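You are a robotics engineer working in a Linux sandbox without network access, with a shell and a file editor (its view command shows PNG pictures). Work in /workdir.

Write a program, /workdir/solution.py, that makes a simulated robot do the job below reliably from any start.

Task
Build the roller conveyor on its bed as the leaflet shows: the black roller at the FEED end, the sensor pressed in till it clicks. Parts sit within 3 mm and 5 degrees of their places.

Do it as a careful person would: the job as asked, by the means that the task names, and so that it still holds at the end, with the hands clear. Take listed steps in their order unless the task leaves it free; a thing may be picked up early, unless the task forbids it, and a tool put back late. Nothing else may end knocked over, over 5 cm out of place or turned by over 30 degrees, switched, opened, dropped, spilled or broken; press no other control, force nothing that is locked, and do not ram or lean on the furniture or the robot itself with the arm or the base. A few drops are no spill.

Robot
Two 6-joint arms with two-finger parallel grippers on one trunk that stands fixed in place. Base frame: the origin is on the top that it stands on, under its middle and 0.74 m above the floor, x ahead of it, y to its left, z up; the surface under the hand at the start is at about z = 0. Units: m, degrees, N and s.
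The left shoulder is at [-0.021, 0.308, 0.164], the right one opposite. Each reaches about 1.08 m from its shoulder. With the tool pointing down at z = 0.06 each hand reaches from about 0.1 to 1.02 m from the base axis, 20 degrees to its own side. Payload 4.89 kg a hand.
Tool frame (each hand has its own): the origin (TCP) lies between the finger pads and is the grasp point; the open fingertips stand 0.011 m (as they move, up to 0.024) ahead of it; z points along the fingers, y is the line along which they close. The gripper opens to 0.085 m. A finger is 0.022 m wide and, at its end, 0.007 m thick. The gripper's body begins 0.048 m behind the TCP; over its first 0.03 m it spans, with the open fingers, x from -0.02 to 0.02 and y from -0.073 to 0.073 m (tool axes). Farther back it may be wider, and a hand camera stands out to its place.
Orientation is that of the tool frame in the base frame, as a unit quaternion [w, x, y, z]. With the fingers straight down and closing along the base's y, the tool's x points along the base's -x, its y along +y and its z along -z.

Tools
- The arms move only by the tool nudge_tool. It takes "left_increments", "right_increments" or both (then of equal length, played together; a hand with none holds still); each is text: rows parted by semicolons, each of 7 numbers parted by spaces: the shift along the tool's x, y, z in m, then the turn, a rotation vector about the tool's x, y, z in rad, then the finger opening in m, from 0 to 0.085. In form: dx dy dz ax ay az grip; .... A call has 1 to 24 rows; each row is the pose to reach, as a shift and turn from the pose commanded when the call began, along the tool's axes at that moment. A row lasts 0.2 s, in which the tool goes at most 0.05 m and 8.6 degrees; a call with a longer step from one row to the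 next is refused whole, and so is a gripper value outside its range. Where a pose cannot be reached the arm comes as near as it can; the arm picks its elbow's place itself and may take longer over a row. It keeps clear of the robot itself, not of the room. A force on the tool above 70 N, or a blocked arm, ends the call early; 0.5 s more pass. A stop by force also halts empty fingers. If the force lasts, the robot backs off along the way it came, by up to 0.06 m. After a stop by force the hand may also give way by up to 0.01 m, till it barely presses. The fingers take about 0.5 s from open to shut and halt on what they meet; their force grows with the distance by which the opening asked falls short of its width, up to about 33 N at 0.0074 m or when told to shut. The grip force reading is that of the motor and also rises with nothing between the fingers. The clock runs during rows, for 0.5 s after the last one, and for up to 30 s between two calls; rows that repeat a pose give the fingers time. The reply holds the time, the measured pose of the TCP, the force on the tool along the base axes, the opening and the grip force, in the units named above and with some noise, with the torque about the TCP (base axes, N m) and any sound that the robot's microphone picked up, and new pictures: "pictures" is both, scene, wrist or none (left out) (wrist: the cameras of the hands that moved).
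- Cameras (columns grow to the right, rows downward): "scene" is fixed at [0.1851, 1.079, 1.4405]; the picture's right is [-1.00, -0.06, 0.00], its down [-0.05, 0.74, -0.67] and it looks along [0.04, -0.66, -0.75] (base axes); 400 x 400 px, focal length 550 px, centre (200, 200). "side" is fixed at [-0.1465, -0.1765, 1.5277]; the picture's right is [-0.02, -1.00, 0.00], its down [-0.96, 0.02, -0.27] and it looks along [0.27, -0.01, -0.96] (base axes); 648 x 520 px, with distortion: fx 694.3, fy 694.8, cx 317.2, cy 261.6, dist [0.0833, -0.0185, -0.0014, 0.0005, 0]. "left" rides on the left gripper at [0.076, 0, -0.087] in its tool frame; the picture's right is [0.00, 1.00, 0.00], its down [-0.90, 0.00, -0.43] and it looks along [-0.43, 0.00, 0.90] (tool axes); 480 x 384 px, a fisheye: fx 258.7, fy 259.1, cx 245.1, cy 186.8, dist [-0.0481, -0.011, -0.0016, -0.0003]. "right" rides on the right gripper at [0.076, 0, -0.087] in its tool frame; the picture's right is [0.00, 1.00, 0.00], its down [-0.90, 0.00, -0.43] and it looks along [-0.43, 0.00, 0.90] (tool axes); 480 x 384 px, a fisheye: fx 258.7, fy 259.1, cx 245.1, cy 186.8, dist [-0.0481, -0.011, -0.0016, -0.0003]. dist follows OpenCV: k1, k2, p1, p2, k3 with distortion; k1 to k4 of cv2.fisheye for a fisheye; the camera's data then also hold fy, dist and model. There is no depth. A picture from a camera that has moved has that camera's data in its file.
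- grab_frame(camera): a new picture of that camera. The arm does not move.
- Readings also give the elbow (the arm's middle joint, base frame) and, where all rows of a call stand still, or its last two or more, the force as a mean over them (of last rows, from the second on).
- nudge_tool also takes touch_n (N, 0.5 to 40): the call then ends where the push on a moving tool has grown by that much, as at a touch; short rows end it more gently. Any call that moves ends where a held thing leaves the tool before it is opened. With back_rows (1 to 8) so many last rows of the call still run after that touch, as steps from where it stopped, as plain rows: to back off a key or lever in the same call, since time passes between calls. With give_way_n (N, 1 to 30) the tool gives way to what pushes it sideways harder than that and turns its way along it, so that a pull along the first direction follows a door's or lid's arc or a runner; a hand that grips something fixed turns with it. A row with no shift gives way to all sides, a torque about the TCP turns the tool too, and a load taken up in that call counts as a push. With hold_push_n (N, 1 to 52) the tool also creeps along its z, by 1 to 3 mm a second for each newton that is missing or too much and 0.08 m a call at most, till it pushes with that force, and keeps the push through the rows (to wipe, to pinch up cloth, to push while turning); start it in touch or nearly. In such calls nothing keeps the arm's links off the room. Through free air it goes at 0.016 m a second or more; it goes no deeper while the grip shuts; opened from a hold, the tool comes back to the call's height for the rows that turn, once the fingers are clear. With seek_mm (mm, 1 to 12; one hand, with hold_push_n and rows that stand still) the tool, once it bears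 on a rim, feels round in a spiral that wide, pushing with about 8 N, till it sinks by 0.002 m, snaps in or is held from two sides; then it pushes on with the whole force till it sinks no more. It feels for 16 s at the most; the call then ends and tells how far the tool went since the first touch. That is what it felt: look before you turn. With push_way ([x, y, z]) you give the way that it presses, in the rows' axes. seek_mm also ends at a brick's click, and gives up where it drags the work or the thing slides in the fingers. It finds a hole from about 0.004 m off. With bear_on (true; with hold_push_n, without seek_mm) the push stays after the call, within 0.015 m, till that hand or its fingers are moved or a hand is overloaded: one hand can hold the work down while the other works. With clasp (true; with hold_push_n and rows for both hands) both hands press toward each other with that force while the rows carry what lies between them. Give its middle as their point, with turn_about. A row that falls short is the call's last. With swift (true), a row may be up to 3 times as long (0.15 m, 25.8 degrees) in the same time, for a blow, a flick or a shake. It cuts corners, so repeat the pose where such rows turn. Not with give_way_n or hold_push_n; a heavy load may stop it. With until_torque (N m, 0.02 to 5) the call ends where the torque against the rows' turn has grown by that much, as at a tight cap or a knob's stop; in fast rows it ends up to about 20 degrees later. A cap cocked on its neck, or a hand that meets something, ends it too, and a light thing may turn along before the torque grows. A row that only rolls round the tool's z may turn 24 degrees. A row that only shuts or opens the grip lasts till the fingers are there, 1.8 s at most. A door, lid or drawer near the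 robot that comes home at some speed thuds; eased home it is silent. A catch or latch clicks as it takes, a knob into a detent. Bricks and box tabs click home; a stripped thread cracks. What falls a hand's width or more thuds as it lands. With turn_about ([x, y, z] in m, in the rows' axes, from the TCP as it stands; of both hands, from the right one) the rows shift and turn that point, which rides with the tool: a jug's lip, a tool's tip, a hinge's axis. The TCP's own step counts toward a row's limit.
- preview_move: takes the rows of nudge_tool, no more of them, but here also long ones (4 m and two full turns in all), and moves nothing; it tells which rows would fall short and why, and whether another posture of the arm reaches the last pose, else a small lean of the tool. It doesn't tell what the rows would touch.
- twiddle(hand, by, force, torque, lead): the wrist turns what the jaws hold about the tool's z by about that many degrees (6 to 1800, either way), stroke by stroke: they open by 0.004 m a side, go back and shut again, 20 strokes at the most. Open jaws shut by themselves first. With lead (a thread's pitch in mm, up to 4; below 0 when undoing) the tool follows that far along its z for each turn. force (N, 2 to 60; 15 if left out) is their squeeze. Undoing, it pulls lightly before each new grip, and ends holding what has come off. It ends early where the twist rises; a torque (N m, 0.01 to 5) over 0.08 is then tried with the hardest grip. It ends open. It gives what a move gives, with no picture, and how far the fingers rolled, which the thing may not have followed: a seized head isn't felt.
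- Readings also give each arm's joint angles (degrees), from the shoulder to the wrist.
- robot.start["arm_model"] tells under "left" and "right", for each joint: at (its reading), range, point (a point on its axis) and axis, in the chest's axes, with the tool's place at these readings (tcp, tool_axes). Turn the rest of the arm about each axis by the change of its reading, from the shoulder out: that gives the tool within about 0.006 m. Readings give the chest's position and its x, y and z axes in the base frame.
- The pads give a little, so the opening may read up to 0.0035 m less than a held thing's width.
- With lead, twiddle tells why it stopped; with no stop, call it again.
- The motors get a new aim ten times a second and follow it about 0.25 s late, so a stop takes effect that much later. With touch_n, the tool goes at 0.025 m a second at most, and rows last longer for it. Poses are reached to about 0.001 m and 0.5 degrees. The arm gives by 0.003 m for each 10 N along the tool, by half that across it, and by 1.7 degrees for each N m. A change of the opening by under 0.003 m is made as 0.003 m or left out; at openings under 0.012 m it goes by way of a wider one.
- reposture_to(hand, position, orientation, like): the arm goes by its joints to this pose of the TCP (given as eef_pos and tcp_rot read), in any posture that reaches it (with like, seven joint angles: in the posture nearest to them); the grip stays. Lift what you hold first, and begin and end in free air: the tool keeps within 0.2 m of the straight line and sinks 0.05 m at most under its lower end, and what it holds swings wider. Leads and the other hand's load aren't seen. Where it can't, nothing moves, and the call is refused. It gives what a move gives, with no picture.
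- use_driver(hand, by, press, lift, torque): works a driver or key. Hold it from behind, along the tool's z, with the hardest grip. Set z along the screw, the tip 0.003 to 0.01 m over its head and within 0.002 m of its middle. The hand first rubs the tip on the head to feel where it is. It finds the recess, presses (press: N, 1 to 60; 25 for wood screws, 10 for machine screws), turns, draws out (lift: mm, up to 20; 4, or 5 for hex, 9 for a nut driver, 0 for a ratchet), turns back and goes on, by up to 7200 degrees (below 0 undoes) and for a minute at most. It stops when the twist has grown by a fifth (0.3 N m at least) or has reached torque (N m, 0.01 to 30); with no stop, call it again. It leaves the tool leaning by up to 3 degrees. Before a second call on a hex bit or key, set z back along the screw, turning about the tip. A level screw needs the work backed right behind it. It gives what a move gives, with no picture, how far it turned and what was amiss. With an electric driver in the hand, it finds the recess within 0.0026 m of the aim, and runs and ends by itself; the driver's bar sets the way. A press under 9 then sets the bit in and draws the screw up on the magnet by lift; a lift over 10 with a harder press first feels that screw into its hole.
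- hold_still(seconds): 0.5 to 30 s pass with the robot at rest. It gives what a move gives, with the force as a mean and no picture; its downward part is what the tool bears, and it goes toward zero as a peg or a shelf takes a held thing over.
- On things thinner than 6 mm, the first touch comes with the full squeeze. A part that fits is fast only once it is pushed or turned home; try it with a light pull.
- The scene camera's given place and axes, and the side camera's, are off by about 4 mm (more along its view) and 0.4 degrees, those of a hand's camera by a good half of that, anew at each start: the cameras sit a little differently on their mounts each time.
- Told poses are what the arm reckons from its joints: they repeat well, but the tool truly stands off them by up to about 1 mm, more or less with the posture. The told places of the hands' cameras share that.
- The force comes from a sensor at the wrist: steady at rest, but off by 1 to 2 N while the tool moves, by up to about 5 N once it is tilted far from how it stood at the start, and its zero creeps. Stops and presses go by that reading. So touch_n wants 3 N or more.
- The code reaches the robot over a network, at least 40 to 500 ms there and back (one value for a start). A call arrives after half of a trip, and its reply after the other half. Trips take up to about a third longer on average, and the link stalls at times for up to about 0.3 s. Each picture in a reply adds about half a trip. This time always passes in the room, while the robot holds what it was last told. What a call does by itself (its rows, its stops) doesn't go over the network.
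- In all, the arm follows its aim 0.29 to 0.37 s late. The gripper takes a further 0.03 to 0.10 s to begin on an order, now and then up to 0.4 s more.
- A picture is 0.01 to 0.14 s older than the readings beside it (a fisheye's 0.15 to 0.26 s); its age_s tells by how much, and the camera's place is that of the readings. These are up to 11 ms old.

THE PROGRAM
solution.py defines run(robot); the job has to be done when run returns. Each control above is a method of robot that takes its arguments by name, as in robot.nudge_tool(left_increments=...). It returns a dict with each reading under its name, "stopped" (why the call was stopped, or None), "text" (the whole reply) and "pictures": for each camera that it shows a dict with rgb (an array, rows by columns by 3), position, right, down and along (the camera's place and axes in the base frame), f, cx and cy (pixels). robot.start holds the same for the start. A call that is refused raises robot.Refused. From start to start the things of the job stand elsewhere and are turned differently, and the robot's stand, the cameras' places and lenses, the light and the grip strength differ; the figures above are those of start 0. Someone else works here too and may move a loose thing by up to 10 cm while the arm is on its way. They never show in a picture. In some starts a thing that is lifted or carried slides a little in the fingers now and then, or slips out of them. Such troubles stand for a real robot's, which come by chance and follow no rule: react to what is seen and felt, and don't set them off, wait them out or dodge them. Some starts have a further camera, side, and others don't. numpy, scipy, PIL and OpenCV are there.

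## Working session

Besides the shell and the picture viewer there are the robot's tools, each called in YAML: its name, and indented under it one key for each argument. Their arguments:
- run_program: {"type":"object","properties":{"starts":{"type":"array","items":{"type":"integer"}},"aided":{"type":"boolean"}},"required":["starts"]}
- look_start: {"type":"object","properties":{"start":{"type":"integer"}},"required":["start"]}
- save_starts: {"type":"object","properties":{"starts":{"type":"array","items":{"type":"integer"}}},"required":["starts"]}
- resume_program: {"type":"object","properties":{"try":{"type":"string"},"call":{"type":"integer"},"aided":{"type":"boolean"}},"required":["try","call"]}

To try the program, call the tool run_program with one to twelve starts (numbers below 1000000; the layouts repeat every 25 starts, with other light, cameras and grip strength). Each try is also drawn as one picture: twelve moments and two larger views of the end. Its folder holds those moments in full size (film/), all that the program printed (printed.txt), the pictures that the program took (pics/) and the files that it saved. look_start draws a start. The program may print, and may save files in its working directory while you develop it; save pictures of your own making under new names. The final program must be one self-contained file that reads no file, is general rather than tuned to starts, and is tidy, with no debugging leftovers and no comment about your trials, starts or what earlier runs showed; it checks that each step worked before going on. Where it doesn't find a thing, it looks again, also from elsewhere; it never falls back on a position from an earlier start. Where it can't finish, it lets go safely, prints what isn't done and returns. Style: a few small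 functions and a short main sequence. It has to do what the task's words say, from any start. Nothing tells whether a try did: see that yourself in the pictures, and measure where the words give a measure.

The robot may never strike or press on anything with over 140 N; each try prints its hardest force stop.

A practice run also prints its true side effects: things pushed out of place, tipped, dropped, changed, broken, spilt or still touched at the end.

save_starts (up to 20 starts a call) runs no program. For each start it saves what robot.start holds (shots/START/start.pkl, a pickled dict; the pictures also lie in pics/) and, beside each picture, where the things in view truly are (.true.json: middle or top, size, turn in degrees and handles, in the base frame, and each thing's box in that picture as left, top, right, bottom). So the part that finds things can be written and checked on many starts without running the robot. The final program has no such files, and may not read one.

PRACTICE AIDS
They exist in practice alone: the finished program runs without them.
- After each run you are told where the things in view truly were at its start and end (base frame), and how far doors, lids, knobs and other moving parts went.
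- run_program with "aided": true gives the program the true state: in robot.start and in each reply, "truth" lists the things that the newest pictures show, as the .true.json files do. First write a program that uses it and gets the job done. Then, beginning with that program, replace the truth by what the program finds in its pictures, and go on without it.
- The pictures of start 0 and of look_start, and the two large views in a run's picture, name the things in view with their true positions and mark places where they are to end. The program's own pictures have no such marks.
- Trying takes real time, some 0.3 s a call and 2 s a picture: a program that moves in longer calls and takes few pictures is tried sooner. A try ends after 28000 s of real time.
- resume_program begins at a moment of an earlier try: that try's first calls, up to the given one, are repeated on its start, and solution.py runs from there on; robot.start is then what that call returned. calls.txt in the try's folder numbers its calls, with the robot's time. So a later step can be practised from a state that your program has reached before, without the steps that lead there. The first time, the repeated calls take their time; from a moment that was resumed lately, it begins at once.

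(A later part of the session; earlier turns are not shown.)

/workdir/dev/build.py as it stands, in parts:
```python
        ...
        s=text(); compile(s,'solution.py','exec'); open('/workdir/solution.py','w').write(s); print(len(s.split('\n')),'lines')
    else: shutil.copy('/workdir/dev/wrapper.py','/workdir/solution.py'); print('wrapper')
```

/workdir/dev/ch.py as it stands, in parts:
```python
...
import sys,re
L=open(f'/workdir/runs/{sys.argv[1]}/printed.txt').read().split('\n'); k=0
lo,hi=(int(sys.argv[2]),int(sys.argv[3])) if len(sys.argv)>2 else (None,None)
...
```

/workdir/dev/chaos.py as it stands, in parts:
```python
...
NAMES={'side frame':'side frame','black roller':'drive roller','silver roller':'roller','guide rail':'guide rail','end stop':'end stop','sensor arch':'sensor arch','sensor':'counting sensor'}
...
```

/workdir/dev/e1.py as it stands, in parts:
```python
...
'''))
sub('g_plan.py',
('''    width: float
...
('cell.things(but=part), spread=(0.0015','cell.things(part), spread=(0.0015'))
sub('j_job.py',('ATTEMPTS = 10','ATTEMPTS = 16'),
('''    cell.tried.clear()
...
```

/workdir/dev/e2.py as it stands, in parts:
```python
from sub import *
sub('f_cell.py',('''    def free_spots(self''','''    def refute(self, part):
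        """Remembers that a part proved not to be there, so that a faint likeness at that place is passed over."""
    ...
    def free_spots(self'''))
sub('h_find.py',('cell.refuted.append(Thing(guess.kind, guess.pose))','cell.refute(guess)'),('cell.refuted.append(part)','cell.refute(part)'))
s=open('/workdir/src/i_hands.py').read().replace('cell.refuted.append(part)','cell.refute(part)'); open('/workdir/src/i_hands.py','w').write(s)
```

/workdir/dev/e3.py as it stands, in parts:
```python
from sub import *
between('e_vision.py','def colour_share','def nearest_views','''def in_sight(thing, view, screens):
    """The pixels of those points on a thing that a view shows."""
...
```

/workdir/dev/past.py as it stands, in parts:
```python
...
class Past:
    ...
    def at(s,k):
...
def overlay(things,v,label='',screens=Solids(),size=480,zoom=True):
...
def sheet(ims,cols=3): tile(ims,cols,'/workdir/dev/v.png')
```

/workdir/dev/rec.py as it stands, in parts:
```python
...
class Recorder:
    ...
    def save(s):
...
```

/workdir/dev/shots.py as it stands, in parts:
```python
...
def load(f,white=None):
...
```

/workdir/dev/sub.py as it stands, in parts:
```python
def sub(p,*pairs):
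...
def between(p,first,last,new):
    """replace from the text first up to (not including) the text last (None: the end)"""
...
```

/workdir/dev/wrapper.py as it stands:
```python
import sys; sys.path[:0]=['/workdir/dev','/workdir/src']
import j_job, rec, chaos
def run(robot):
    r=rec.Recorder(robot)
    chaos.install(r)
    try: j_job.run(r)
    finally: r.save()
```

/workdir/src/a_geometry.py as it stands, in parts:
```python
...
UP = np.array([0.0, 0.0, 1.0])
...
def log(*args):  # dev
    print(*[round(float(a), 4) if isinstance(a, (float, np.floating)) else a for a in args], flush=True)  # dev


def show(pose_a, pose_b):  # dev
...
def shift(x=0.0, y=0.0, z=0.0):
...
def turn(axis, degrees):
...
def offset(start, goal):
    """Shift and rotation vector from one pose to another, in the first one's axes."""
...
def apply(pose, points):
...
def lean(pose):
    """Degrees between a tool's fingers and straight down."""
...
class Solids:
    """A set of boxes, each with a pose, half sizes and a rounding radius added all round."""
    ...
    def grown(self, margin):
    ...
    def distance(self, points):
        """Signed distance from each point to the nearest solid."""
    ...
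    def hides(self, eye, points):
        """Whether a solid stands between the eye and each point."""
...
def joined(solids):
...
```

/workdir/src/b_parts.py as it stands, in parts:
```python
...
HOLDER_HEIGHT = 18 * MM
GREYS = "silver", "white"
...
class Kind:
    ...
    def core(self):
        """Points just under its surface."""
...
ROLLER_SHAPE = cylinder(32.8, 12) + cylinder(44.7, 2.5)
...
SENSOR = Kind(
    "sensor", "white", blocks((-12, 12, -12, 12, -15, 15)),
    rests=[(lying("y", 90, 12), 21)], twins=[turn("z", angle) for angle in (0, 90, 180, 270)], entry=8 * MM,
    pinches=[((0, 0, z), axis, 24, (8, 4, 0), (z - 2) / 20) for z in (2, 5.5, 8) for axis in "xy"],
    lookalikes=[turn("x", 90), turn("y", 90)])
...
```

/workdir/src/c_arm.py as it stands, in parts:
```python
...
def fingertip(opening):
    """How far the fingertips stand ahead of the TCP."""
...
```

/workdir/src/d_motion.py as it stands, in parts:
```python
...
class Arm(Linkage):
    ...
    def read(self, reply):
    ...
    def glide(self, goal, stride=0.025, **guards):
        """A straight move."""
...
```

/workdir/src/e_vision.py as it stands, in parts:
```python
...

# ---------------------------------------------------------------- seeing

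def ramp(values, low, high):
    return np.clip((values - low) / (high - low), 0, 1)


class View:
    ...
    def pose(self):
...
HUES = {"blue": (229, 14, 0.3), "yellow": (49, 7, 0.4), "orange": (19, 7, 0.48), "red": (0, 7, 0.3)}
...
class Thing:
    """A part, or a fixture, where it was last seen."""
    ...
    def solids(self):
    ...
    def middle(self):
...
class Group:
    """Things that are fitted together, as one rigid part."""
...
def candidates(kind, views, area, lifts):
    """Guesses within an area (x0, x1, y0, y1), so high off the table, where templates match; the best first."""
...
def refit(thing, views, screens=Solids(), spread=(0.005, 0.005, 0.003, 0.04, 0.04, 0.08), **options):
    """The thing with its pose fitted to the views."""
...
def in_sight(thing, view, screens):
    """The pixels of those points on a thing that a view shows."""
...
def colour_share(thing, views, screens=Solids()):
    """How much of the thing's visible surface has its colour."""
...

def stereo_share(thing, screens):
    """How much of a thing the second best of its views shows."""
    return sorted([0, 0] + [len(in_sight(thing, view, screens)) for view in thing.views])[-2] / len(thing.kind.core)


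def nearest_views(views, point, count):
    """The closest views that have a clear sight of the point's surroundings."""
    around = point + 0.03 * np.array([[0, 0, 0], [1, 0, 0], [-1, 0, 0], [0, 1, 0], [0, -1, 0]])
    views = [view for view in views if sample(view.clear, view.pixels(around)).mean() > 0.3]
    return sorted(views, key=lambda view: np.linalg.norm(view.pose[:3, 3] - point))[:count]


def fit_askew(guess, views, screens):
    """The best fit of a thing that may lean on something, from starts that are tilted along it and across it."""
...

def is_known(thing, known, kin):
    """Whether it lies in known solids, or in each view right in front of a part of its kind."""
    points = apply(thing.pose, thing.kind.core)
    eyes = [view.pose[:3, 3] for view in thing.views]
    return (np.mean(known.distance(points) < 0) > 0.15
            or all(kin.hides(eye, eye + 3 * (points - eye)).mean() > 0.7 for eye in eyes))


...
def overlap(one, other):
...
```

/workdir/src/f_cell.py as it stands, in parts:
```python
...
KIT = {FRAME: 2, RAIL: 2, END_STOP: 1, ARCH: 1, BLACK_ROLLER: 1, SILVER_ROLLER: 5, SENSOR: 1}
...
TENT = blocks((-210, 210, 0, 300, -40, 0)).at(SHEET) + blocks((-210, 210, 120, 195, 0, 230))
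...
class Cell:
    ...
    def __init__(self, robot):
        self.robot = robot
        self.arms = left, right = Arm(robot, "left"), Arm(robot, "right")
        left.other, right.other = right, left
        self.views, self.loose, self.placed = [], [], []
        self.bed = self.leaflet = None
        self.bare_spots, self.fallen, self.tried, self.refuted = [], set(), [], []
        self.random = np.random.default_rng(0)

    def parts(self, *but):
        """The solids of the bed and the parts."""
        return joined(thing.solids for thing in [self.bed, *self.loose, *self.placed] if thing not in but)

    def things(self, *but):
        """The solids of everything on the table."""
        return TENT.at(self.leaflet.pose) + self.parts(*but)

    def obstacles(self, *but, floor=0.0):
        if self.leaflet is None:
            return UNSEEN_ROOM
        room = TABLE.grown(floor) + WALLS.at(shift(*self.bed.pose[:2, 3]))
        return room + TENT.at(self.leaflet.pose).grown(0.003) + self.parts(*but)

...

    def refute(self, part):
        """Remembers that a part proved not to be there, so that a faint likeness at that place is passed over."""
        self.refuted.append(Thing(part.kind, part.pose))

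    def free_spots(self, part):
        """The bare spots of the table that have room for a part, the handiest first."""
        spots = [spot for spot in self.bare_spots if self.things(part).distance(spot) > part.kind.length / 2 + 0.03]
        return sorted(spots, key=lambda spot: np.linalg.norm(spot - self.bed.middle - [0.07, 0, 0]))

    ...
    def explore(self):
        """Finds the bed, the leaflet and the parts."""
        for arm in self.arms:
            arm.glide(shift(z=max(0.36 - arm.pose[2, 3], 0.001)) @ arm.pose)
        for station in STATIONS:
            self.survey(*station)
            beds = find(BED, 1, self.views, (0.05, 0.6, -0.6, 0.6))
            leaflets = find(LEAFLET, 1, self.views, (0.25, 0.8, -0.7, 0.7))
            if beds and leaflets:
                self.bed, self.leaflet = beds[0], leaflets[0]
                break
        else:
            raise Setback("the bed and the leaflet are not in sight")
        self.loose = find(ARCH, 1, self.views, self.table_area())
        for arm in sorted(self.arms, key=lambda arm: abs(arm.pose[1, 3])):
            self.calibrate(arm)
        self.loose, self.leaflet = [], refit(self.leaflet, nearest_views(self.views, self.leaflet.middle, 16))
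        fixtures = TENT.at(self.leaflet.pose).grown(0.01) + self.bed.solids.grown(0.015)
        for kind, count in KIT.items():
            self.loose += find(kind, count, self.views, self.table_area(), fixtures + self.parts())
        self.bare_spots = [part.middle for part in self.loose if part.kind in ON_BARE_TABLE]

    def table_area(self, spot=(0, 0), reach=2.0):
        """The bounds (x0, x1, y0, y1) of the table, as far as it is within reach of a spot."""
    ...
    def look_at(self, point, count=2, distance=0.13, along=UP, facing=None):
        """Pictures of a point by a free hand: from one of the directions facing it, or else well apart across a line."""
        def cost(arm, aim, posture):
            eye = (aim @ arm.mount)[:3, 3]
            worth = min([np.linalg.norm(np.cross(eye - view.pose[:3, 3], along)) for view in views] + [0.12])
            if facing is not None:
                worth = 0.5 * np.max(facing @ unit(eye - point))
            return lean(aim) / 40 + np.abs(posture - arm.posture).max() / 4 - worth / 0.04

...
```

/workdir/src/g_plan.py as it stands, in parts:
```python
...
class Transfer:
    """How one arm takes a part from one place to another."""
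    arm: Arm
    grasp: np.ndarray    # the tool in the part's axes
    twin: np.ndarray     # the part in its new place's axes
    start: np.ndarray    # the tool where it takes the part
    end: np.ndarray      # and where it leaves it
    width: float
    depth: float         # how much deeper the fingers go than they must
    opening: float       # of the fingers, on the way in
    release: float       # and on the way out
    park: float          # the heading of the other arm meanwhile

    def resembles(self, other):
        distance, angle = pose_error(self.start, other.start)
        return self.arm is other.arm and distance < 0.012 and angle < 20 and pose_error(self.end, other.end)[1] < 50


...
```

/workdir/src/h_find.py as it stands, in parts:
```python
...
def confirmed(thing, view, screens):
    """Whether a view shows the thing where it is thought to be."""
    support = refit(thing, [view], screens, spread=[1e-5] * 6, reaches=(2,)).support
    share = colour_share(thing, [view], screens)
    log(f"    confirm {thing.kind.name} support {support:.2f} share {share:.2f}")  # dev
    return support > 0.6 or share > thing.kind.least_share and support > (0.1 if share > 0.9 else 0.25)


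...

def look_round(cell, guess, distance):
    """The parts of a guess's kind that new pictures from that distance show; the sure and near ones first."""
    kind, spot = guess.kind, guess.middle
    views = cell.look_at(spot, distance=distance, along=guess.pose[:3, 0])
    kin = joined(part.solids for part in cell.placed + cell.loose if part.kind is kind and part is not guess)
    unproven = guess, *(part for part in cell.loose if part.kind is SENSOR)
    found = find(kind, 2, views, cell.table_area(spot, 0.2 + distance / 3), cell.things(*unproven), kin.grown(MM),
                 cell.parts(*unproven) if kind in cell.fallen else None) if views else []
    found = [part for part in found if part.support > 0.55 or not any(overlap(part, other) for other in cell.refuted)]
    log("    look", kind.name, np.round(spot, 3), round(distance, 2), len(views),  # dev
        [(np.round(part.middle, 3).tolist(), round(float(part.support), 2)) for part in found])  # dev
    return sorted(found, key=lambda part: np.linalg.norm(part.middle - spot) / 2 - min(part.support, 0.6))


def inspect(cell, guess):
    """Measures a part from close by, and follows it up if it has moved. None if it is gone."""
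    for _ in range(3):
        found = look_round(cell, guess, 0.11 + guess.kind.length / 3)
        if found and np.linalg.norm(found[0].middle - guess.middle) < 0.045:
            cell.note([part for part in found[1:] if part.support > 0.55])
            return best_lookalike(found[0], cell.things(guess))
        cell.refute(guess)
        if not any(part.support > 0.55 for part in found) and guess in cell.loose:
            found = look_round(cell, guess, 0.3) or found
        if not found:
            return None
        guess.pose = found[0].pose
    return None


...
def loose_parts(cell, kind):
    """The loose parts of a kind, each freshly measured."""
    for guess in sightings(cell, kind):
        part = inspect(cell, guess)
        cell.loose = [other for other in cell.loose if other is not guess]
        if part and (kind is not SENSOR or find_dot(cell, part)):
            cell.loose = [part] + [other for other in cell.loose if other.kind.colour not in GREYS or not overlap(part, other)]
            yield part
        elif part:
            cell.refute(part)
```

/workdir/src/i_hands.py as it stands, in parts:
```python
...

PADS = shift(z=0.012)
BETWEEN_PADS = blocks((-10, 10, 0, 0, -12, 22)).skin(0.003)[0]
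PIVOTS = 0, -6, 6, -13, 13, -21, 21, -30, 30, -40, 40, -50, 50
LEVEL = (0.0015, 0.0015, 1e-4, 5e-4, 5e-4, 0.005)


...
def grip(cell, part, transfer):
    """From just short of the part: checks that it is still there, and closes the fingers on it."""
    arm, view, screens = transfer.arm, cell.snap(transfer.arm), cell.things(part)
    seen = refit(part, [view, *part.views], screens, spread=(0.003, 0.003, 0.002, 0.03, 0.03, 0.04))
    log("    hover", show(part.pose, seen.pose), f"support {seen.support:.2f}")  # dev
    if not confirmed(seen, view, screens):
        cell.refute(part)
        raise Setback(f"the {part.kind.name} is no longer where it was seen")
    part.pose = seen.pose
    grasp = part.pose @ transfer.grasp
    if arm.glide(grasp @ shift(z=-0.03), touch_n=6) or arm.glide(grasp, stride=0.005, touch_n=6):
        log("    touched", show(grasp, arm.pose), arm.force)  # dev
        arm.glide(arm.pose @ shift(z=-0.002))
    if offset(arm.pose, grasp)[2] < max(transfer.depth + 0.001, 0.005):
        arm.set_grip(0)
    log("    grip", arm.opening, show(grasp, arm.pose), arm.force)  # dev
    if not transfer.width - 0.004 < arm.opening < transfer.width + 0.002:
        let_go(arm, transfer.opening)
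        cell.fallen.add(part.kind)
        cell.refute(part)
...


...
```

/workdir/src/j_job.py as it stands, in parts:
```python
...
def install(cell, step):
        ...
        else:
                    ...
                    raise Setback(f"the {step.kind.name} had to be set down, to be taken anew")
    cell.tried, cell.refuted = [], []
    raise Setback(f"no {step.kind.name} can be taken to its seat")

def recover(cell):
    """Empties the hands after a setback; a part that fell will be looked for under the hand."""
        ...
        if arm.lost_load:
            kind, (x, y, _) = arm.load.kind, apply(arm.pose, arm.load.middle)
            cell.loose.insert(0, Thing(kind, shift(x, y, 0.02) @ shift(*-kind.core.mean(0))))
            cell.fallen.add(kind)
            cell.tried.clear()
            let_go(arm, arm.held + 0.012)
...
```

View /workdir/dev/v.png

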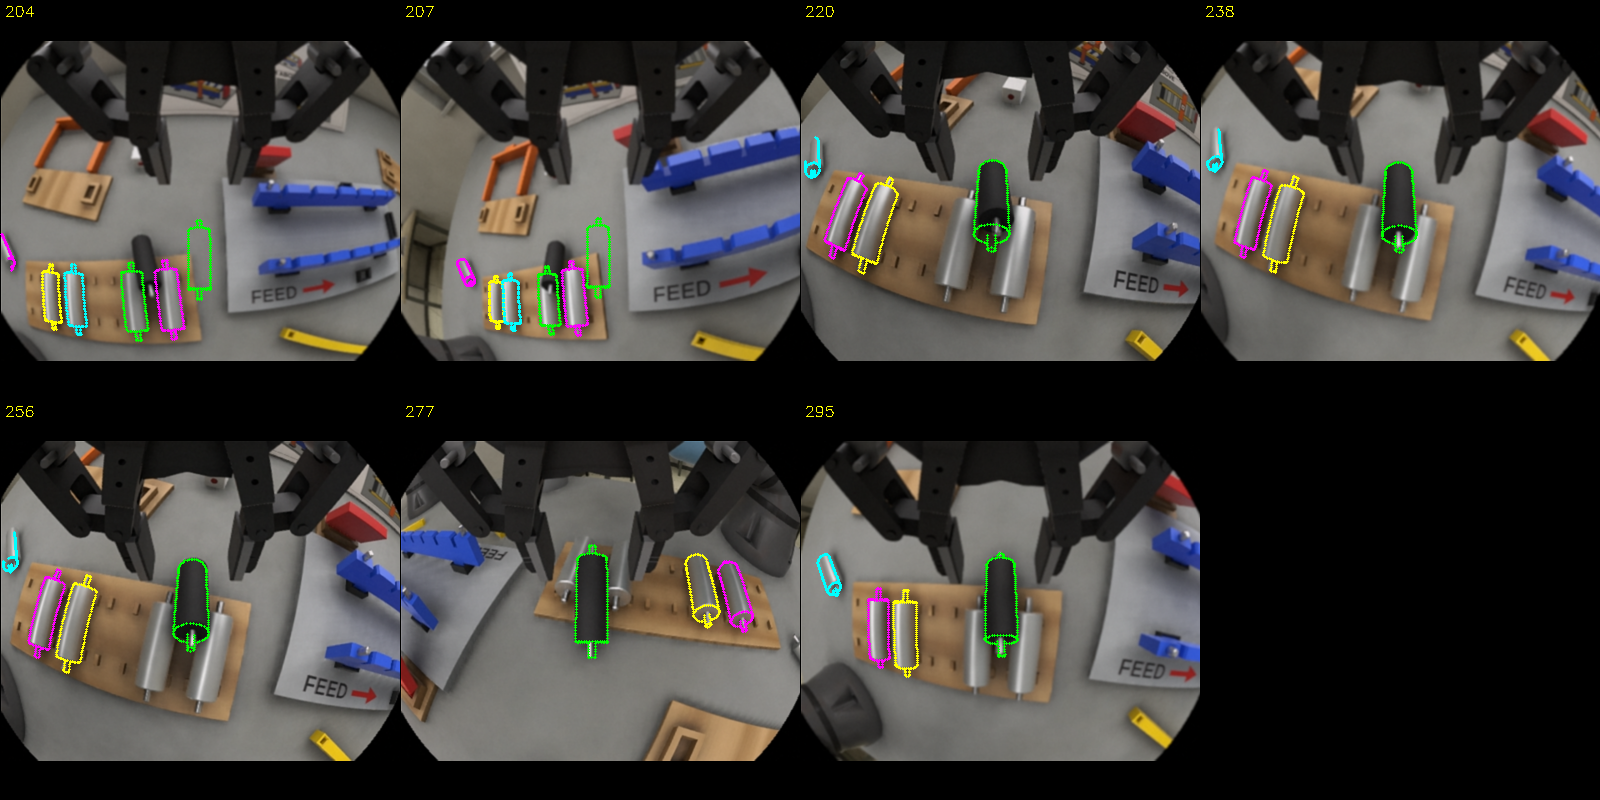

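```bash
cd /workdir/dev; cat > e4.py <<'E'
from sub import *
between('e_vision.py','def stereo_share','def nearest_views','''def credit(thing, parts, screens):
    """From 0 to 1, how far a fit can be trusted: two views must show the thing, and not the parts it would hide."""
    sizes = sorted([0, 0] + [len(in_sight(thing, view, screens)) for view in thing.views])
    near, against = [part for part in parts if part.solids.distance(thing.middle) < 0.08], 0
    if near:
        behind = refit(Thing(Group(near), np.eye(4)), thing.views, spread=LEVEL, reaches=(4, 2, 1.5))
        bare, covered = (refit(behind, thing.views, cover, FIXED, reaches=(1.5,)).evidence
                         for cover in (Solids(), thing.solids.grown(0.0015)))
        against = max(bare - covered, 0)
    return (ramp(sizes[-2] / len(thing.kind.core), -0.3, 0.45).clip(0.6)
            * ramp(thing.evidence - against, 0, 0.6 * abs(thing.evidence) + 15))


''')
between('e_vision.py','def is_known',None,'''def sunk_in(solids, thing):
    """How much of a thing lies inside some solids."""
    return np.mean(solids.distance(apply(thing.pose, thing.kind.core)) < 0)


def is_new(thing, known, kin):
    """Whether it lies outside the known solids, and not in each view right in front of a part of its kind."""
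    points = apply(thing.pose, thing.kind.core)
    eyes = [view.pose[:3, 3] for view in thing.views]
    return sunk_in(known, thing) < 0.15 and any(kin.hides(eye, eye + 3 * (points - eye)).mean() < 0.7 for eye in eyes)


def is_borne(thing, props, slack):
    """Whether it lies as low as on a holder, or else on one of the props, give or take a slack."""
    under = apply(thing.pose, thing.kind.core) - 0.005 * UP
    return thing.lowest < HOLDER_HEIGHT + slack or props.distance(under).min() < slack


def find(kind, count, views, area, parts=(), barred=Solids(), fallen=False, hunches=()):
    """Up to so many things of a kind, the surest first, apart from some known parts and barred solids.

    Fallen things may lie askew, and on those parts. Hunches are further guesses to try.
    """
    props, kin = joined(part.solids for part in parts), joined(part.solids for part in parts if part.kind is kind)
    known, found, things = props + barred, [], []

    def possible(thing, slack):
        return is_borne(thing, props, slack) and is_new(thing, known, kin.grown(MM))

    def guesses(lifts, spare):
        return itertools.islice((guess for guess in candidates(kind, views, area, lifts) if possible(guess, 0.012)),
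                                count * len(kind.templates) + spare)

    fits = [(guess, refit(guess, guess.views, known)) for guess in guesses([0], 4)]
    fits += [(guess, refit(guess, views, known, reaches=(9, 6, 4, 3, 2, 1.5))) for guess in hunches]
    if fallen:
        fits += [(guess, fit_askew(guess, guess.views, known)) for guess in guesses(np.arange(0, 0.08, 0.013), 6)]
    for guess, thing in fits:
        share = colour_share(thing, thing.views, known)
        if thing.support > 0.35 and share > kind.least_share and possible(thing, 0.003):
            thing.support *= 1 if kind.marks or kind.colour in HUES else credit(thing, parts, known)
            found.append((thing.support + (guess.support if kind.colour in GREYS else share), thing))
    for _, thing in sorted(found, key=lambda entry: -entry[0]):
        if thing.support > 0.35 and not sunk_in(joined(other.solids for other in things), thing):
            things.append(thing)
    return things[:count]
''')
sub('e_vision.py',('''# ---------------------------------------------------------------- seeing
''','''# ---------------------------------------------------------------- seeing

FIXED = [1e-6] * 6                                 # spreads for a fit that only checks a pose,
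LEVEL = (0.0015, 0.0015, 1e-4, 5e-4, 5e-4, 0.005)  # and for one that may shift it a little over the table

'''))
sub('i_hands.py',('LEVEL = (0.0015, 0.0015, 1e-4, 5e-4, 5e-4, 0.005)\n',''),
('''    grasp = part.pose @ transfer.grasp
    if arm.glide(grasp @ shift(z=-0.03), touch_n=6) or arm.glide(grasp, stride=0.005, touch_n=6):
        log("    touched", show(grasp, arm.pose), arm.force)  # dev
        arm.glide(arm.pose @ shift(z=-0.002))
    if offset(arm.pose, grasp)[2] < max(transfer.depth + 0.001, 0.005):
''','''    grasp = part.pose @ transfer.grasp
    goal = grasp @ shift(z=max(BITE - transfer.depth, 0))
    if arm.glide(grasp @ shift(z=-0.03), touch_n=6) or arm.glide(goal, stride=0.005, touch_n=6):
        log("    touched", show(grasp, arm.pose), arm.force, transfer.depth)  # dev
        arm.glide(arm.pose @ shift(z=fingertip(transfer.opening) - fingertip(transfer.width) - 0.0002))
    if offset(arm.pose, grasp)[2] < transfer.depth + 0.001:
'''),
('PADS = shift(z=0.012)\n','PADS = shift(z=0.012)\nBITE = 0.003  # the fingers go at least this far past the middle of a part, unless they touch something\n'))
sub('g_plan.py',('''    depth: float         # how much deeper the fingers go than they must''','''    depth: float         # of the fingertips, past the point that they pinch'''))
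sub('f_cell.py',
('''        return joined(thing.solids for thing in [self.bed, *self.loose, *self.placed] if thing not in but)

    def things(self, *but):
        """The solids of everything on the table."""
        return TENT.at(self.leaflet.pose) + self.parts(*but)
''','''        return [thing for thing in [self.bed, *self.loose, *self.placed] if thing not in but]

    def tent(self):
        return TENT.at(self.leaflet.pose)

    def things(self, *but):
        """The solids of everything on the table."""
        return self.tent() + joined(part.solids for part in self.parts(*but))
'''),
('"""The solids of the bed and the parts."""','"""The bed and all parts that are known."""'),
('''        return room + TENT.at(self.leaflet.pose).grown(0.003) + self.parts(*but)''','''        return room + self.tent().grown(0.003) + joined(part.solids for part in self.parts(*but))'''),
('''TENT.at(self.leaflet.pose).grown(0.01) + self.bed''','''self.tent().grown(0.01) + self.bed'''),
('self.table_area(), fixtures + self.parts())','self.table_area(), self.loose, fixtures)'),
('return lean(aim) / 40 + np.abs','return (lean(aim) / 35) ** 2 + np.abs'))
between('h_find.py','def look_round','def inspect','''def on_the_frames(cell, kind, views):
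    """Guesses for a roller that fell on the conveyor, where it is hard to tell from those in their seats."""
    return [Thing(kind, cell.bed.pose @ shift(x * MM, 0, 0.065) @ turn("z", 90), 0.4, views)
            for x in range(-110, 111, 10) if kind in cell.fallen and kind.solids is ROLLER_SHAPE]


def look_round(cell, guess, distance):
    """The parts of a guess's kind that new pictures from that distance show; the sure and near ones first."""
    kind, spot, reach = guess.kind, guess.middle, 0.2 + distance / 3
    views = cell.look_at(spot, distance=distance, along=guess.pose[:3, 0])
    parts = [part for part in cell.parts(guess) if part.kind is not SENSOR]
    hunches = [hunch for hunch in on_the_frames(cell, kind, views) if np.linalg.norm(hunch.middle - spot) < reach]
    found = find(kind, 2, views, cell.table_area(spot, reach), parts, cell.tent(), kind in cell.fallen, hunches)
    found = [part for part in found if part.support > 0.55 or sunk_in(cell.refuted, part) < 0.3]
    log("    look", kind.name, np.round(spot, 3), round(distance, 2), len(views),  # dev
        [(np.round(part.middle, 3).tolist(), round(float(part.support), 2)) for part in found])  # dev
    return sorted(found, key=lambda part: np.linalg.norm(part.middle - spot) / 2 - min(part.support, 0.6))


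''')
sub('h_find.py',('spread=[1e-5] * 6, reaches','FIXED, reaches'),
('''[other for other in cell.loose if other.kind.colour not in GREYS or not overlap(part, other)]''','''[other for other in cell.loose if sunk_in(part.solids, other) < 0.3]'''),
('cell.refute(guess)','cell.refuted += guess.solids'),('cell.refute(part)','cell.refuted += part.solids'))
between('f_cell.py','    def refute(','    def free_spots','')
sub('f_cell.py',('''        self.bare_spots, self.fallen, self.tried, self.refuted = [], set(), [], []
''','''        self.bare_spots = []
        self.fallen = set()      # the kinds of which a part may lie askew
        self.tried = []          # the transfers that were tried for the present step,
        self.refuted = Solids()  # and the places where its part proved not to be
'''))
s=open('/workdir/src/i_hands.py').read().replace('cell.refute(part)','cell.refuted += part.solids'); open('/workdir/src/i_hands.py','w').write(s)
s=open('/workdir/src/j_job.py').read().replace('cell.tried, cell.refuted = [], []','cell.tried, cell.refuted = [], Solids()'); open('/workdir/src/j_job.py','w').write(s)
sub('j_job.py',('''            kind, (x, y, _) = arm.load.kind, apply(arm.pose, arm.load.middle)
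            cell.loose.insert(0, Thing(kind, shift(x, y, 0.02) @ shift(*-kind.core.mean(0))))
            cell.fallen.add(kind)
''','''            cell.loose.insert(0, dropped(cell, Thing(arm.load.kind, arm.pose @ arm.load.pose)))
            cell.fallen.add(arm.load.kind)
'''),
('''def recover(cell):''','''def dropped(cell, part):
    """The part where it would land if it fell straight down."""
    obstacles = cell.obstacles()
    while not sunk_in(obstacles, part):
        part.pose = shift(z=-0.004) @ part.pose
    return part


def recover(cell):'''))
E
python e4.py; cat > t47.py <<'E'
"""survey finds against the truth, for recorded runs"""
from past import *
import glob,os,json,time
from chaos import NAMES
def truth(start):
    out=[]
    for f in glob.glob(f'/workdir/shots/{start%25}/pics/*.true.json'):
        out+=json.load(open(f))['things']
    return out
for run in sys.argv[1:] or [os.path.basename(d) for d in sorted(glob.glob('/workdir/runs/02[0124]*'))]:
    P=Past(run); T=truth(int(run.split('start')[1])); K=[k for k in P.keys if not P.S[k]['placed'] and len(P.S[k]['loose'])<2]
    views=[P.at(k)[2] for k in K]; c=P.at(P.keys[len(K)])[0]; t0=time.time()
    c.loose, c.leaflet = [], refit(c.leaflet, nearest_views(views, c.leaflet.middle, 16))
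    fixtures = c.tent().grown(0.01) + c.bed.solids.grown(0.015)
    for kind, count in KIT.items(): c.loose += find(kind, count, views, c.table_area(), c.loose, fixtures)
    d=lambda t: min([np.linalg.norm(t.middle[:2]-x['centre'][:2]) for x in T if x['name']==NAMES[t.kind.name]]+[1])
    print(run,len(K),len(c.loose),'wrong',[(t.kind.name,np.round(t.middle,2).tolist(),round(float(t.support),2)) for t in c.loose if d(t)>0.04],'greys',[round(float(t.support),2) for t in c.loose if t.kind.colour not in HUES],round(time.time()-t0))
E
python t47.py
```

```text
020_start28 16 13 wrong [] greys [0.7, 0.74, 0.72, 0.7, 0.65, 0.48, 0.87] 8
020_start46 16 12 wrong [] greys [0.75, 0.8, 0.72, 0.78, 0.72, 0.83] 7
021_start28 16 13 wrong [] greys [0.71, 0.74, 0.71, 0.68, 0.67, 0.48, 0.88] 8
021_start32 16 13 wrong [] greys [0.94, 0.82, 0.8, 0.79, 0.79, 0.58, 0.81] 8
021_start33 16 13 wrong [] greys [0.74, 0.81, 0.7, 0.82, 0.76, 0.72, 0.73] 8
021_start39 16 11 wrong [] greys [0.8, 0.81, 0.78, 0.84, 0.86, 0.82] 8
022_start32 16 13 wrong [] greys [0.93, 0.82, 0.81, 0.78, 0.81, 0.66, 0.77] 8
022_start33 16 13 wrong [] greys [0.73, 0.82, 0.75, 0.76, 0.77, 0.78, 0.74] 8
022_start54 16 13 wrong [] greys [0.81, 0.8, 0.78, 0.75, 0.8, 0.48, 0.85] 8
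022_start55 16 13 wrong [] greys [0.71, 0.74, 0.74, 0.73, 0.7, 0.44, 0.77] 8
022_start56 16 13 wrong [] greys [0.83, 0.79, 0.78, 0.79, 0.56, 0.69, 0.85] 8
022_start59 16 13 wrong [('silver roller', [0.31, 0.3, 0.01], 0.42)] greys [0.76, 0.81, 0.78, 0.76, 0.64, 0.42, 0.81] 8
024_start3 16 13 wrong [] greys [0.68, 0.73, 0.71, 0.7, 0.68, 0.47, 0.77] 8
```

```bash
cd /workdir/dev; echo '{"seed":0,"max":1,"budget":200,"p":{"*":0.8}}' > chaos.json; sed -i 's/^    print(\*\[round/    print(*[round/' ../src/a_geometry.py; cat >> wrapper.py <<'E'
E
python - <<'E'
s=open('/workdir/dev/wrapper.py').read()
s=s.replace("""    try: j_job.run(r)
    finally: r.save()""","""    import contextlib,time
    t0=time.process_time()
    try:
        with open('log.txt','w') as f, contextlib.redirect_stdout(f): j_job.run(r)
    finally:
        r.save(); L=open('log.txt').read().split('\\n')
        print('cpu',round(time.process_time()-t0),'setbacks',sum('Setback' in l for l in L),[l.strip() for l in L if 'GIVEN UP' in l],L[-2][-150:])""")
open('/workdir/dev/wrapper.py','w').write(s)
E
sed -i 's/printed.txt/log.txt/' ch.py brief.py; python build.py
```

```text
wrapper
```

run_program:
  starts: [7,9,10,16]
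  aided: true

```text
start 7: the program ran to its end; ended at 1041 s after 516 calls; force stops 0; side effects: none; picture: runs/025_start7/film.png
truly, at the start (base frame, m): side frame middle [0.402, -0.3, 0.039], turned -102.0 degrees; guide rail middle [0.08, -0.222, 0.008], turned 124.0 degrees; side frame middle [0.455, -0.311, 0.039], turned -102.0 degrees; guide rail middle [0.258, -0.258, 0.008], turned -82.0 degrees; drive roller middle [0.151, 0.301, 0.012], turned -36.0 degrees; roller middle [0.296, 0.311, 0.018], turned -85.0 degrees; roller middle [0.299, 0.271, 0.018], turned -85.0 degrees; roller middle [0.244, 0.552, 0.012], turned 124.0 degrees; roller middle [0.285, 0.43, 0.018], turned -85.0 degrees; roller middle [0.289, 0.391, 0.018], turned -85.0 degrees; sensor arch middle [0.532, 0.436, 0.058], turned 167.0 degrees; end stop middle [0.459, 0.204, 0.044], turned 15.0 degrees; counting sensor middle [0.391, 0.25, 0.012], turned -164.0 degrees; leaflet middle [0.622, 0.007, 0.133], turned -88.0 degrees; arch stand middle [0.41, 0.415, 0.009], turned 0.0 degrees; slotted block middle [0.459, 0.204, 0.009], turned 15.0 degrees
truly, at the end (base frame, m): side frame middle [0.35, 0.05, 0.043], turned -90.0 degrees; guide rail middle [0.08, -0.222, 0.008], turned 124.0 degrees; side frame middle [0.27, 0.05, 0.043], turned -90.0 degrees; guide rail middle [0.258, -0.258, 0.008], turned -82.0 degrees; drive roller middle [0.311, 0.15, 0.051], turned -90.0 degrees; roller middle [0.31, -0.01, 0.051], turned -90.0 degrees; roller middle [0.31, 0.11, 0.051], turned -90.0 degrees; roller middle [0.566, 0.399, 0.012], turned -169.0 degrees; roller middle [0.31, 0.03, 0.051], turned -90.0 degrees; roller middle [0.312, 0.07, 0.051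], turned -90.0 degrees; sensor arch middle [0.532, 0.436, 0.058], turned 167.0 degrees; end stop middle [0.459, 0.204, 0.044], turned 15.0 degrees; counting sensor middle [0.391, 0.25, 0.012], turned -164.0 degrees; arch stand middle [0.41, 0.415, 0.009], turned 0.0 degrees; frame rack middle [0.428, -0.305, 0.009], turned -102.0 degrees
cpu 340 setbacks 21 [] topped: no silver roller can be taken to its seat. Not done: silver roller, guide rail, guide rail, end stop, sensor arch, sensor, the sensor's click.

start 9: the program ran to its end; ended at 1710 s after 837 calls; force stops 0; side effects: none; picture: runs/025_start9/film.png
truly, at the start (base frame, m): side frame middle [0.267, -0.466, 0.039], turned -85.0 degrees; guide rail middle [0.187, -0.499, 0.008], turned 92.0 degrees; side frame middle [0.321, -0.462, 0.039], turned -85.0 degrees; guide rail middle [-0.002, -0.221, 0.008], turned -110.0 degrees; drive roller middle [0.252, 0.194, 0.018], turned -89.0 degrees; roller middle [0.253, 0.154, 0.018], turned -89.0 degrees; roller middle [0.253, 0.114, 0.018], turned -89.0 degrees; roller middle [0.035, 0.203, 0.012], turned 132.0 degrees; roller middle [0.251, 0.274, 0.018], turned -89.0 degrees; roller middle [0.251, 0.234, 0.018], turned -89.0 degrees; sensor arch middle [0.491, 0.235, 0.058], turned 95.0 degrees; end stop middle [0.41, -0.005, 0.044], turned 0.0 degrees; counting sensor middle [0.39, 0.085, 0.012], turned -145.0 degrees; leaflet middle [0.571, -0.076, 0.133], turned -87.0 degrees; slotted block middle [0.41, -0.005, 0.009], turned 0.0 degrees; arch stand middle [0.36, 0.265, 0.009], turned 0.0 degrees
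truly, at the end (base frame, m): side frame middle [0.3, -0.1, 0.043], turned -90.0 degrees; guide rail middle [0.22, -0.101, 0.07], turned 90.0 degrees; side frame middle [0.22, -0.1, 0.043], turned 90.0 degrees; guide rail middle [0.3, -0.1, 0.07], turned -90.0 degrees; drive roller middle [0.259, -0.001, 0.051], turned 90.0 degrees; roller middle [0.26, -0.16, 0.051], turned -90.0 degrees; roller middle [0.259, -0.081, 0.051], turned -90.0 degrees; roller middle [0.259, -0.2, 0.051], turned 90.0 degrees; roller middle [0.259, -0.12, 0.051], turned -90.0 degrees; roller middle [0.259, -0.041, 0.051], turned -90.0 degrees; sensor arch middle [0.26, -0.14, 0.07], turned 90.0 degrees; end stop middle [0.26, -0.246, 0.048], turned -90.0 degrees; counting sensor middle [0.26, -0.14, 0.135], turned 90.0 degrees; arch stand middle [0.36, 0.265, 0.009], turned 0.0 degrees
cpu 430 setbacks 16 [] The conveyor is built and the sensor has clicked.

start 10: the program ran to its end; ended at 2618 s after 1501 calls; force stops 0; side effects: none; picture: runs/025_start10/film.png
truly, at the start (base frame, m): side frame middle [0.362, -0.308, 0.039], turned -100.0 degrees; guide rail middle [0.139, -0.196, 0.008], turned 111.0 degrees; side frame middle [0.415, -0.317, 0.039], turned -100.0 degrees; guide rail middle [0.295, -0.281, 0.008], turned -89.0 degrees; drive roller middle [0.269, 0.389, 0.018], turned -96.0 degrees; roller middle [0.264, 0.35, 0.018], turned -96.0 degrees; roller middle [0.406, 0.272, 0.012], turned -88.0 degrees; roller middle [0.373, 0.568, 0.012], turned 19.0 degrees; roller middle [0.278, 0.469, 0.018], turned -96.0 degrees; roller middle [0.273, 0.429, 0.018], turned -96.0 degrees; sensor arch middle [0.456, 0.516, 0.058], turned -125.0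 degrees; end stop middle [0.438, 0.181, 0.044], turned -2.0 degrees; counting sensor middle [0.533, 0.282, 0.012], turned 86.0 degrees; leaflet middle [0.617, 0.013, 0.133], turned -95.0 degrees; arch stand middle [0.41, 0.415, 0.009], turned 0.0 degrees; frame rack middle [0.389, -0.312, 0.009], turned -100.0 degrees
truly, at the end (base frame, m): side frame middle [0.27, 0.05, 0.043], turned -90.0 degrees; guide rail middle [0.35, 0.051, 0.07], turned 90.0 degrees; side frame middle [0.35, 0.05, 0.043], turned -90.0 degrees; guide rail middle [0.271, 0.051, 0.07], turned -90.0 degrees; drive roller middle [0.309, 0.15, 0.051], turned 90.0 degrees; roller middle [0.333, 0.337, 0.015], turned -50.0 degrees; roller middle [0.311, 0.111, 0.051], turned 90.0 degrees; roller middle [0.373, 0.568, 0.012], turned 18.0 degrees; roller middle [0.366, 0.29, 0.012], turned 32.0 degrees; roller middle [0.273, 0.428, 0.018], turned -96.0 degrees; sensor arch middle [0.31, 0.01, 0.07], turned -90.0 degrees; end stop middle [0.31, -0.096, 0.048], turned 90.0 degrees; counting sensor middle [0.409, 0.259, 0.012], turned -122.0 degrees; arch stand middle [0.41, 0.415, 0.009], turned 0.0 degrees; frame rack middle [0.389, -0.312, 0.009], turned -100.0 degrees
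cpu 319 setbacks 57 ['STEP GIVEN UP silver roller 473', 'STEP GIVEN UP silver roller 674', 'STEP GIVEN UP silver roller 879', 'STEP GIVEN UP silver roller 1082', 'STEP GIVEN UP sensor 1499'] Stopped: dev budget. Not done: sensor, the sensor's click.

start 16: the program ran to its end; ended at 1809 s after 842 calls; force stops 0; side effects: none; picture: runs/025_start16/film.png
truly, at the start (base frame, m): side frame middle [0.417, -0.317, 0.039], turned -68.0 degrees; guide rail middle [0.064, -0.196, 0.008], turned 65.0 degrees; side frame middle [0.467, -0.297, 0.039], turned -68.0 degrees; guide rail middle [0.26, -0.299, 0.008], turned -76.0 degrees; drive roller middle [0.217, 0.392, 0.018], turned -107.0 degrees; roller middle [0.205, 0.354, 0.018], turned -107.0 degrees; roller middle [0.169, 0.245, 0.012], turned -108.0 degrees; roller middle [0.262, 0.546, 0.016], turned -16.0 degrees; roller middle [0.24, 0.468, 0.018], turned -107.0 degrees; roller middle [0.229, 0.43, 0.018], turned -107.0 degrees; sensor arch middle [0.386, 0.561, 0.062], turned -24.0 degrees; end stop middle [0.455, 0.116, 0.044], turned -16.0 degrees; counting sensor middle [0.446, 0.212, 0.012], turned -172.0 degrees; frame rack middle [0.442, -0.307, 0.009], turned -68.0 degrees; leaflet middle [0.603, 0.114, 0.133], turned -91.0 degrees; slotted block middle [0.455, 0.116, 0.009], turned -16.0 degrees
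truly, at the end (base frame, m): side frame middle [0.27, 0.05, 0.043], turned 90.0 degrees; guide rail middle [0.351, 0.049, 0.07], turned 90.0 degrees; side frame middle [0.35, 0.05, 0.043], turned -90.0 degrees; guide rail middle [0.27, 0.051, 0.07], turned -90.0 degrees; drive roller middle [0.311, 0.151, 0.051], turned -90.0 degrees; roller middle [0.311, 0.031, 0.051], turned -90.0 degrees; roller middle [0.31, -0.05, 0.051], turned 90.0 degrees; roller middle [0.311, -0.01, 0.051], turned -90.0 degrees; roller middle [0.311, 0.07, 0.051], turned -90.0 degrees; roller middle [0.311, 0.11, 0.051], turned -90.0 degrees; sensor arch middle [0.31, 0.01, 0.07], turned -90.0 degrees; end stop middle [0.31, -0.096, 0.048], turned 90.0 degrees; counting sensor middle [0.31, 0.01, 0.135], turned -90.0 degrees; arch stand middle [0.401, 0.455, 0.009], turned 2.0 degrees; frame rack middle [0.442, -0.307, 0.009], turned -68.0 degrees
cpu 231 setbacks 13 [] The conveyor is built and the sensor has clicked.
```

```bash
cd /workdir/dev; python ch.py 025_start7 | tail -32 | uniq -f1 -c | cut -c1-120; python ch.py 025_start7 425 470 | cut -c1-140| head -20; echo; python ch.py 025_start10 | awk '$1>230 && $1<480' | cut -c1-100; python ch.py 025_start10 285 360 | cut -c1-160 | head -30
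```

```text
      1 254 TRUTH roller [0.31, 0.11, 0.051] -90.0 34
      1 254 STEP DONE silver roller calls 48 drops 1
      1 279 TRUTH roller [0.311, 0.069, 0.051] -90.0 20
      1 279 STEP DONE silver roller calls 25 drops 0
      1 297 CHAOS drop silver roller [0.311 0.03 0.102]
      1 297 Setback: the silver roller slipped out of the fingers.
      1 307 TRUTH roller [0.315, 0.034, 0.07] -88.0 61
      1 329 TRUTH roller [0.31, 0.03, 0.051] -90.0 56
      1 329 STEP DONE silver roller calls 50 drops 1
      1 344 CHAOS drop silver roller [0.318 0.001 0.103]
      1 344 Setback: the silver roller slipped out of the fingers.
      1 374 TRUTH roller [0.31, -0.01, 0.051] -90.0 79
      1 374 STEP DONE silver roller calls 45 drops 1
      1 389 CHAOS drop silver roller [0.438 0.298 0.118]
      1 389 Setback: the silver roller slipped out of the fingers.
      1 397 TRUTH roller [0.566, 0.399, 0.012] -169.0 102
     15 412 Setback: no silver roller can be taken to its seat.
      1 514 Stopped: no silver roller can be taken to its seat. Not done: silver roller, guide rail, guide rail, end sto
430 look silver roller [ 0.577 0.408 -0. ] 0.2 2 [([0.566, 0.399, 0.013], 0.77)]
436 look silver roller [0.566 0.399 0.013] 0.14 2 [([0.566, 0.399, 0.012], 0.72)]
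436 lookalikes [-0.2, -0.0, -0.2, 0.0, -0.0, -0.1] 0.72 0.72 False
436 Setback: no silver roller can be taken to its seat.
442 look silver roller [0.566 0.398 0.012] 0.14 2 [([0.566, 0.398, 0.012], 0.77)]
442 lookalikes [-0.0, 0.0, -0.0, -0.0, 0.4, 0.0] 0.77 0.77 False
442 Setback: no silver roller can be taken to its seat.
448 look silver roller [0.566 0.398 0.012] 0.14 2 [([0.566, 0.399, 0.012], 0.73)]
448 lookalikes [0.0, -0.0, 0.2, 0.0, -0.8, -0.1] 0.73 0.76 False
448 Setback: no silver roller can be taken to its seat.
454 look silver roller [0.566 0.399 0.013] 0.14 2 [([0.566, 0.399, 0.012], 0.71)]
454 lookalikes [-0.1, -0.0, -0.1, 0.0, 0.0, -0.1] 0.71 0.74 False
454 Setback: no silver roller can be taken to its seat.
460 look silver roller [0.566 0.399 0.012] 0.14 2 [([0.566, 0.399, 0.013], 0.7)]
460 lookalikes [-0.3, -0.0, -0.6, -0.0, 0.3, -0.1] 0.70 0.70 False
460 Setback: no silver roller can be taken to its seat.
466 look silver roller [0.566 0.399 0.013] 0.14 2 [([0.566, 0.399, 0.012], 0.78)]
466 lookalikes [-0.1, -0.0, -0.5, 0.0, 0.7, -0.2] 0.78 0.80 False
466 Setback: no silver roller can be taken to its seat.

234 CHAOS drop silver roller [0.342 0.367 0.108]
234 Setback: the silver roller slipped out of the fingers.
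242 TRUTH roller [0.265, 0.349, 0.018] -96.0 9
242 TRUTH roller [0.416, 0.228, 0.012] 101.0 128
242 TRUTH roller [0.373, 0.568, 0.012] 19.0 79
242 TRUTH roller [0.365, 0.292, 0.012] 32.0 39
242 TRUTH roller [0.273, 0.429, 0.018] -96.0 2
271 TRUTH roller [0.312, 0.11, 0.051] 90.0 124
271 STEP DONE silver roller calls 54 drops 1
289 CHAOS drop silver roller [0.297 0.276 0.101]
289 Setback: the silver roller slipped out of the fingers.
300 TRUTH roller [0.333, 0.337, 0.015] -50.0 8
313 touched [0.5, -0.2, -14.1, 0.4, -0.1, 0.0] [-0.7 0.5 1.3] 0.009
313 Setback: the fingers did not get hold of the silver roller.
328 touched [-0.4, -0.5, -14.2, 0.1, -0.1, 0.3] [-0.1 0.4 0.9] 0.009
328 Setback: the fingers did not get hold of the silver roller.
344 touched [0.3, -0.2, -14.0, -0.2, 0.2, -0.0] [-0.3 0.7 1.5] 0.009
344 Setback: the fingers did not get hold of the silver roller.
363 touched [-0.3, 0.4, -13.1, 0.3, 0.0, -0.2] [ 0. -0.3 1.2] 0.009
363 Setback: the fingers did not get hold of the silver roller.
384 touched [-0.1, -0.3, -13.6, 0.2, -0.2, 0.0] [-0.3 0. 1.8] 0.009
384 Setback: the fingers did not get hold of the silver roller.
403 touched [1.0, -0.1, -14.2, 0.4, -0.1, 0.2] [-0.5 1.1 1.8] 0.009
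403 Setback: the fingers did not get hold of the silver roller.
422 touched [-0.1, -0.3, -13.8, -0.0, 0.1, -0.1] [-0.1 -0.7 1.1] 0.009
422 Setback: the fingers did not get hold of the silver roller.
443 touched [1.2, -0.2, -14.1, -0.3, -0.2, -0.1] [-0.1 -0.5 1.6] 0.009
443 Setback: the fingers did not get hold of the silver roller.
469 STEP GIVEN UP silver roller 473
289 in hand [-0.5, 0.2, -1.2, -0.0, 2.8, 0.2] support 0.72 evidence 70 views 1
289 CHAOS drop silver roller [0.297 0.276 0.101]
289 Setback: the silver roller slipped out of the fingers.
300 TRUTH roller [0.333, 0.337, 0.015] -50.0 8
303 look silver roller [0.297 0.276 0.009] 0.14 2 [([0.333, 0.337, 0.016], 0.72)]
309 look silver roller [0.333 0.337 0.016] 0.14 2 [([0.333, 0.338, 0.015], 0.7)]
309 lookalikes [-0.2, -0.1, -0.2, -0.0, 1.5, 0.2] 0.70 0.69 False
309 left lean 5 0.046 0.0285 0.3 [-0. 0. 0.015]
313 hover [-0.0, -0.3, 0.5, -0.0, -0.1, 0.0] support 0.68
313 confirm silver roller support 0.70 share 0.52
313 touched [0.5, -0.2, -14.1, 0.4, -0.1, 0.0] [-0.7 0.5 1.3] 0.009
313 grip 0.0456 [0.5, -0.4, -16.3, -0.3, -0.2, -0.2] [-0.2 0.3 -0.5]
313 Setback: the fingers did not get hold of the silver roller.
324 look silver roller [0.333 0.338 0.016] 0.14 2 [([0.333, 0.338, 0.016], 0.68)]
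324 lookalikes [0.1, 0.0, 0.0, -0.0, -0.5, 0.1] 0.68 0.70 False
324 left lean 6 0.046 0.0285 0.3 [-0. 0. 0.015]
328 hover [0.1, 0.1, -0.1, 0.0, -0.6, -0.2] support 0.68
328 confirm silver roller support 0.69 share 0.53
328 touched [-0.4, -0.5, -14.2, 0.1, -0.1, 0.3] [-0.1 0.4 0.9] 0.009
328 grip 0.0456 [0.3, -0.5, -17.0, -0.0, -0.0, 0.3] [-0.1 0.4 0. ]
328 Setback: the fingers did not get hold of the silver roller.
339 look silver roller [0.333 0.338 0.016] 0.14 2 [([0.333, 0.338, 0.016], 0.73)]
339 lookalikes [-0.1, -0.1, -0.2, -0.0, 1.5, 0.2] 0.73 0.73 False
339 left lean 6 0.046 0.0285 0.3 [-0. 0. 0.015]
344 hover [-0.3, -0.0, 0.4, -0.0, -0.1, 0.0] support 0.71
344 confirm silver roller support 0.66 share 0.44
344 touched [0.3, -0.2, -14.0, -0.2, 0.2, -0.0] [-0.3 0.7 1.5] 0.009
344 grip 0.0456 [0.3, -0.0, -16.8, -0.2, 0.1, -0.0] [-0.1 0.3 -0.2]
344 Setback: the fingers did not get hold of the silver roller.
355 look silver roller [0.333 0.337 0.016] 0.14 2 [([0.333, 0.337, 0.016], 0.72)]
```

```bash
cd /workdir/dev; python - <<'E'
from past import *
ims=[]
for run,ks in ('025_start10',(306,309,313,1290,1330,1400)),('025_start7',(433,436)):
  P=Past(run)
  for k in ks:
    k=max(j for j in P.keys if j<=k); c,arm,v=P.at(k); ims.append(overlay([t for t in c.loose],v,'',size=420,zoom=False))
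sheet(ims,4)
E
python ch.py 025_start10 | awk '$1>1250' | cut -c1-100
```

```text
1260 CHAOS drop sensor arch [0.485 0.368 0.168]
1260 Setback: the sensor arch slipped out of the fingers.
1268 TRUTH sensor arch [0.495, 0.42, 0.062] -127.0 3
1297 TRUTH sensor arch [0.31, 0.01, 0.07] -90.0 0
1297 STEP DONE sensor arch calls 54 drops 1
1318 Setback: the sensor slipped out of the fingers.
1325 TRUTH counting sensor [0.51, 0.277, 0.012] 11.0 90
1338 TRUTH counting sensor [0.432, 0.26, 0.012] -167.0 90
1338 Setback: the sensor is no longer where it was seen.
1362 CHAOS drop sensor [0.405 0.171 0.153]
1362 Setback: the sensor slipped out of the fingers.
1370 TRUTH counting sensor [0.408, 0.258, 0.012] -175.0 90
1389 touched [-0.4, -0.1, -18.0, -0.4, 0.1, 0.1] [ 0. -2.4 2.3] 0.008
1389 Setback: the fingers did not get hold of the sensor.
1413 touched [-0.9, -1.0, -20.4, 0.2, 0.2, 0.0] [1.5 0.5 2.2] 0.008
1413 Setback: the fingers did not get hold of the sensor.
1437 touched [-0.6, -0.4, -9.3, 0.3, 0.0, 0.0] [ 0.3 -0.6 1.4] 0.0
1437 Setback: the fingers did not get hold of the sensor.
1459 touched [0.4, 0.6, -12.3, 0.1, -0.1, -0.1] [ 0.7 -3.8 0.8] 0.0
1459 Setback: the fingers did not get hold of the sensor.
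1482 touched [-0.6, -0.4, -16.8, 0.2, 0.1, -0.1] [ 0.6 -4.2 0.8] 0.004
1482 Setback: the fingers did not get hold of the sensor.
1496 STEP GIVEN UP sensor 1499
1496 Stopped: dev budget. Not done: sensor, the sensor's click.
```

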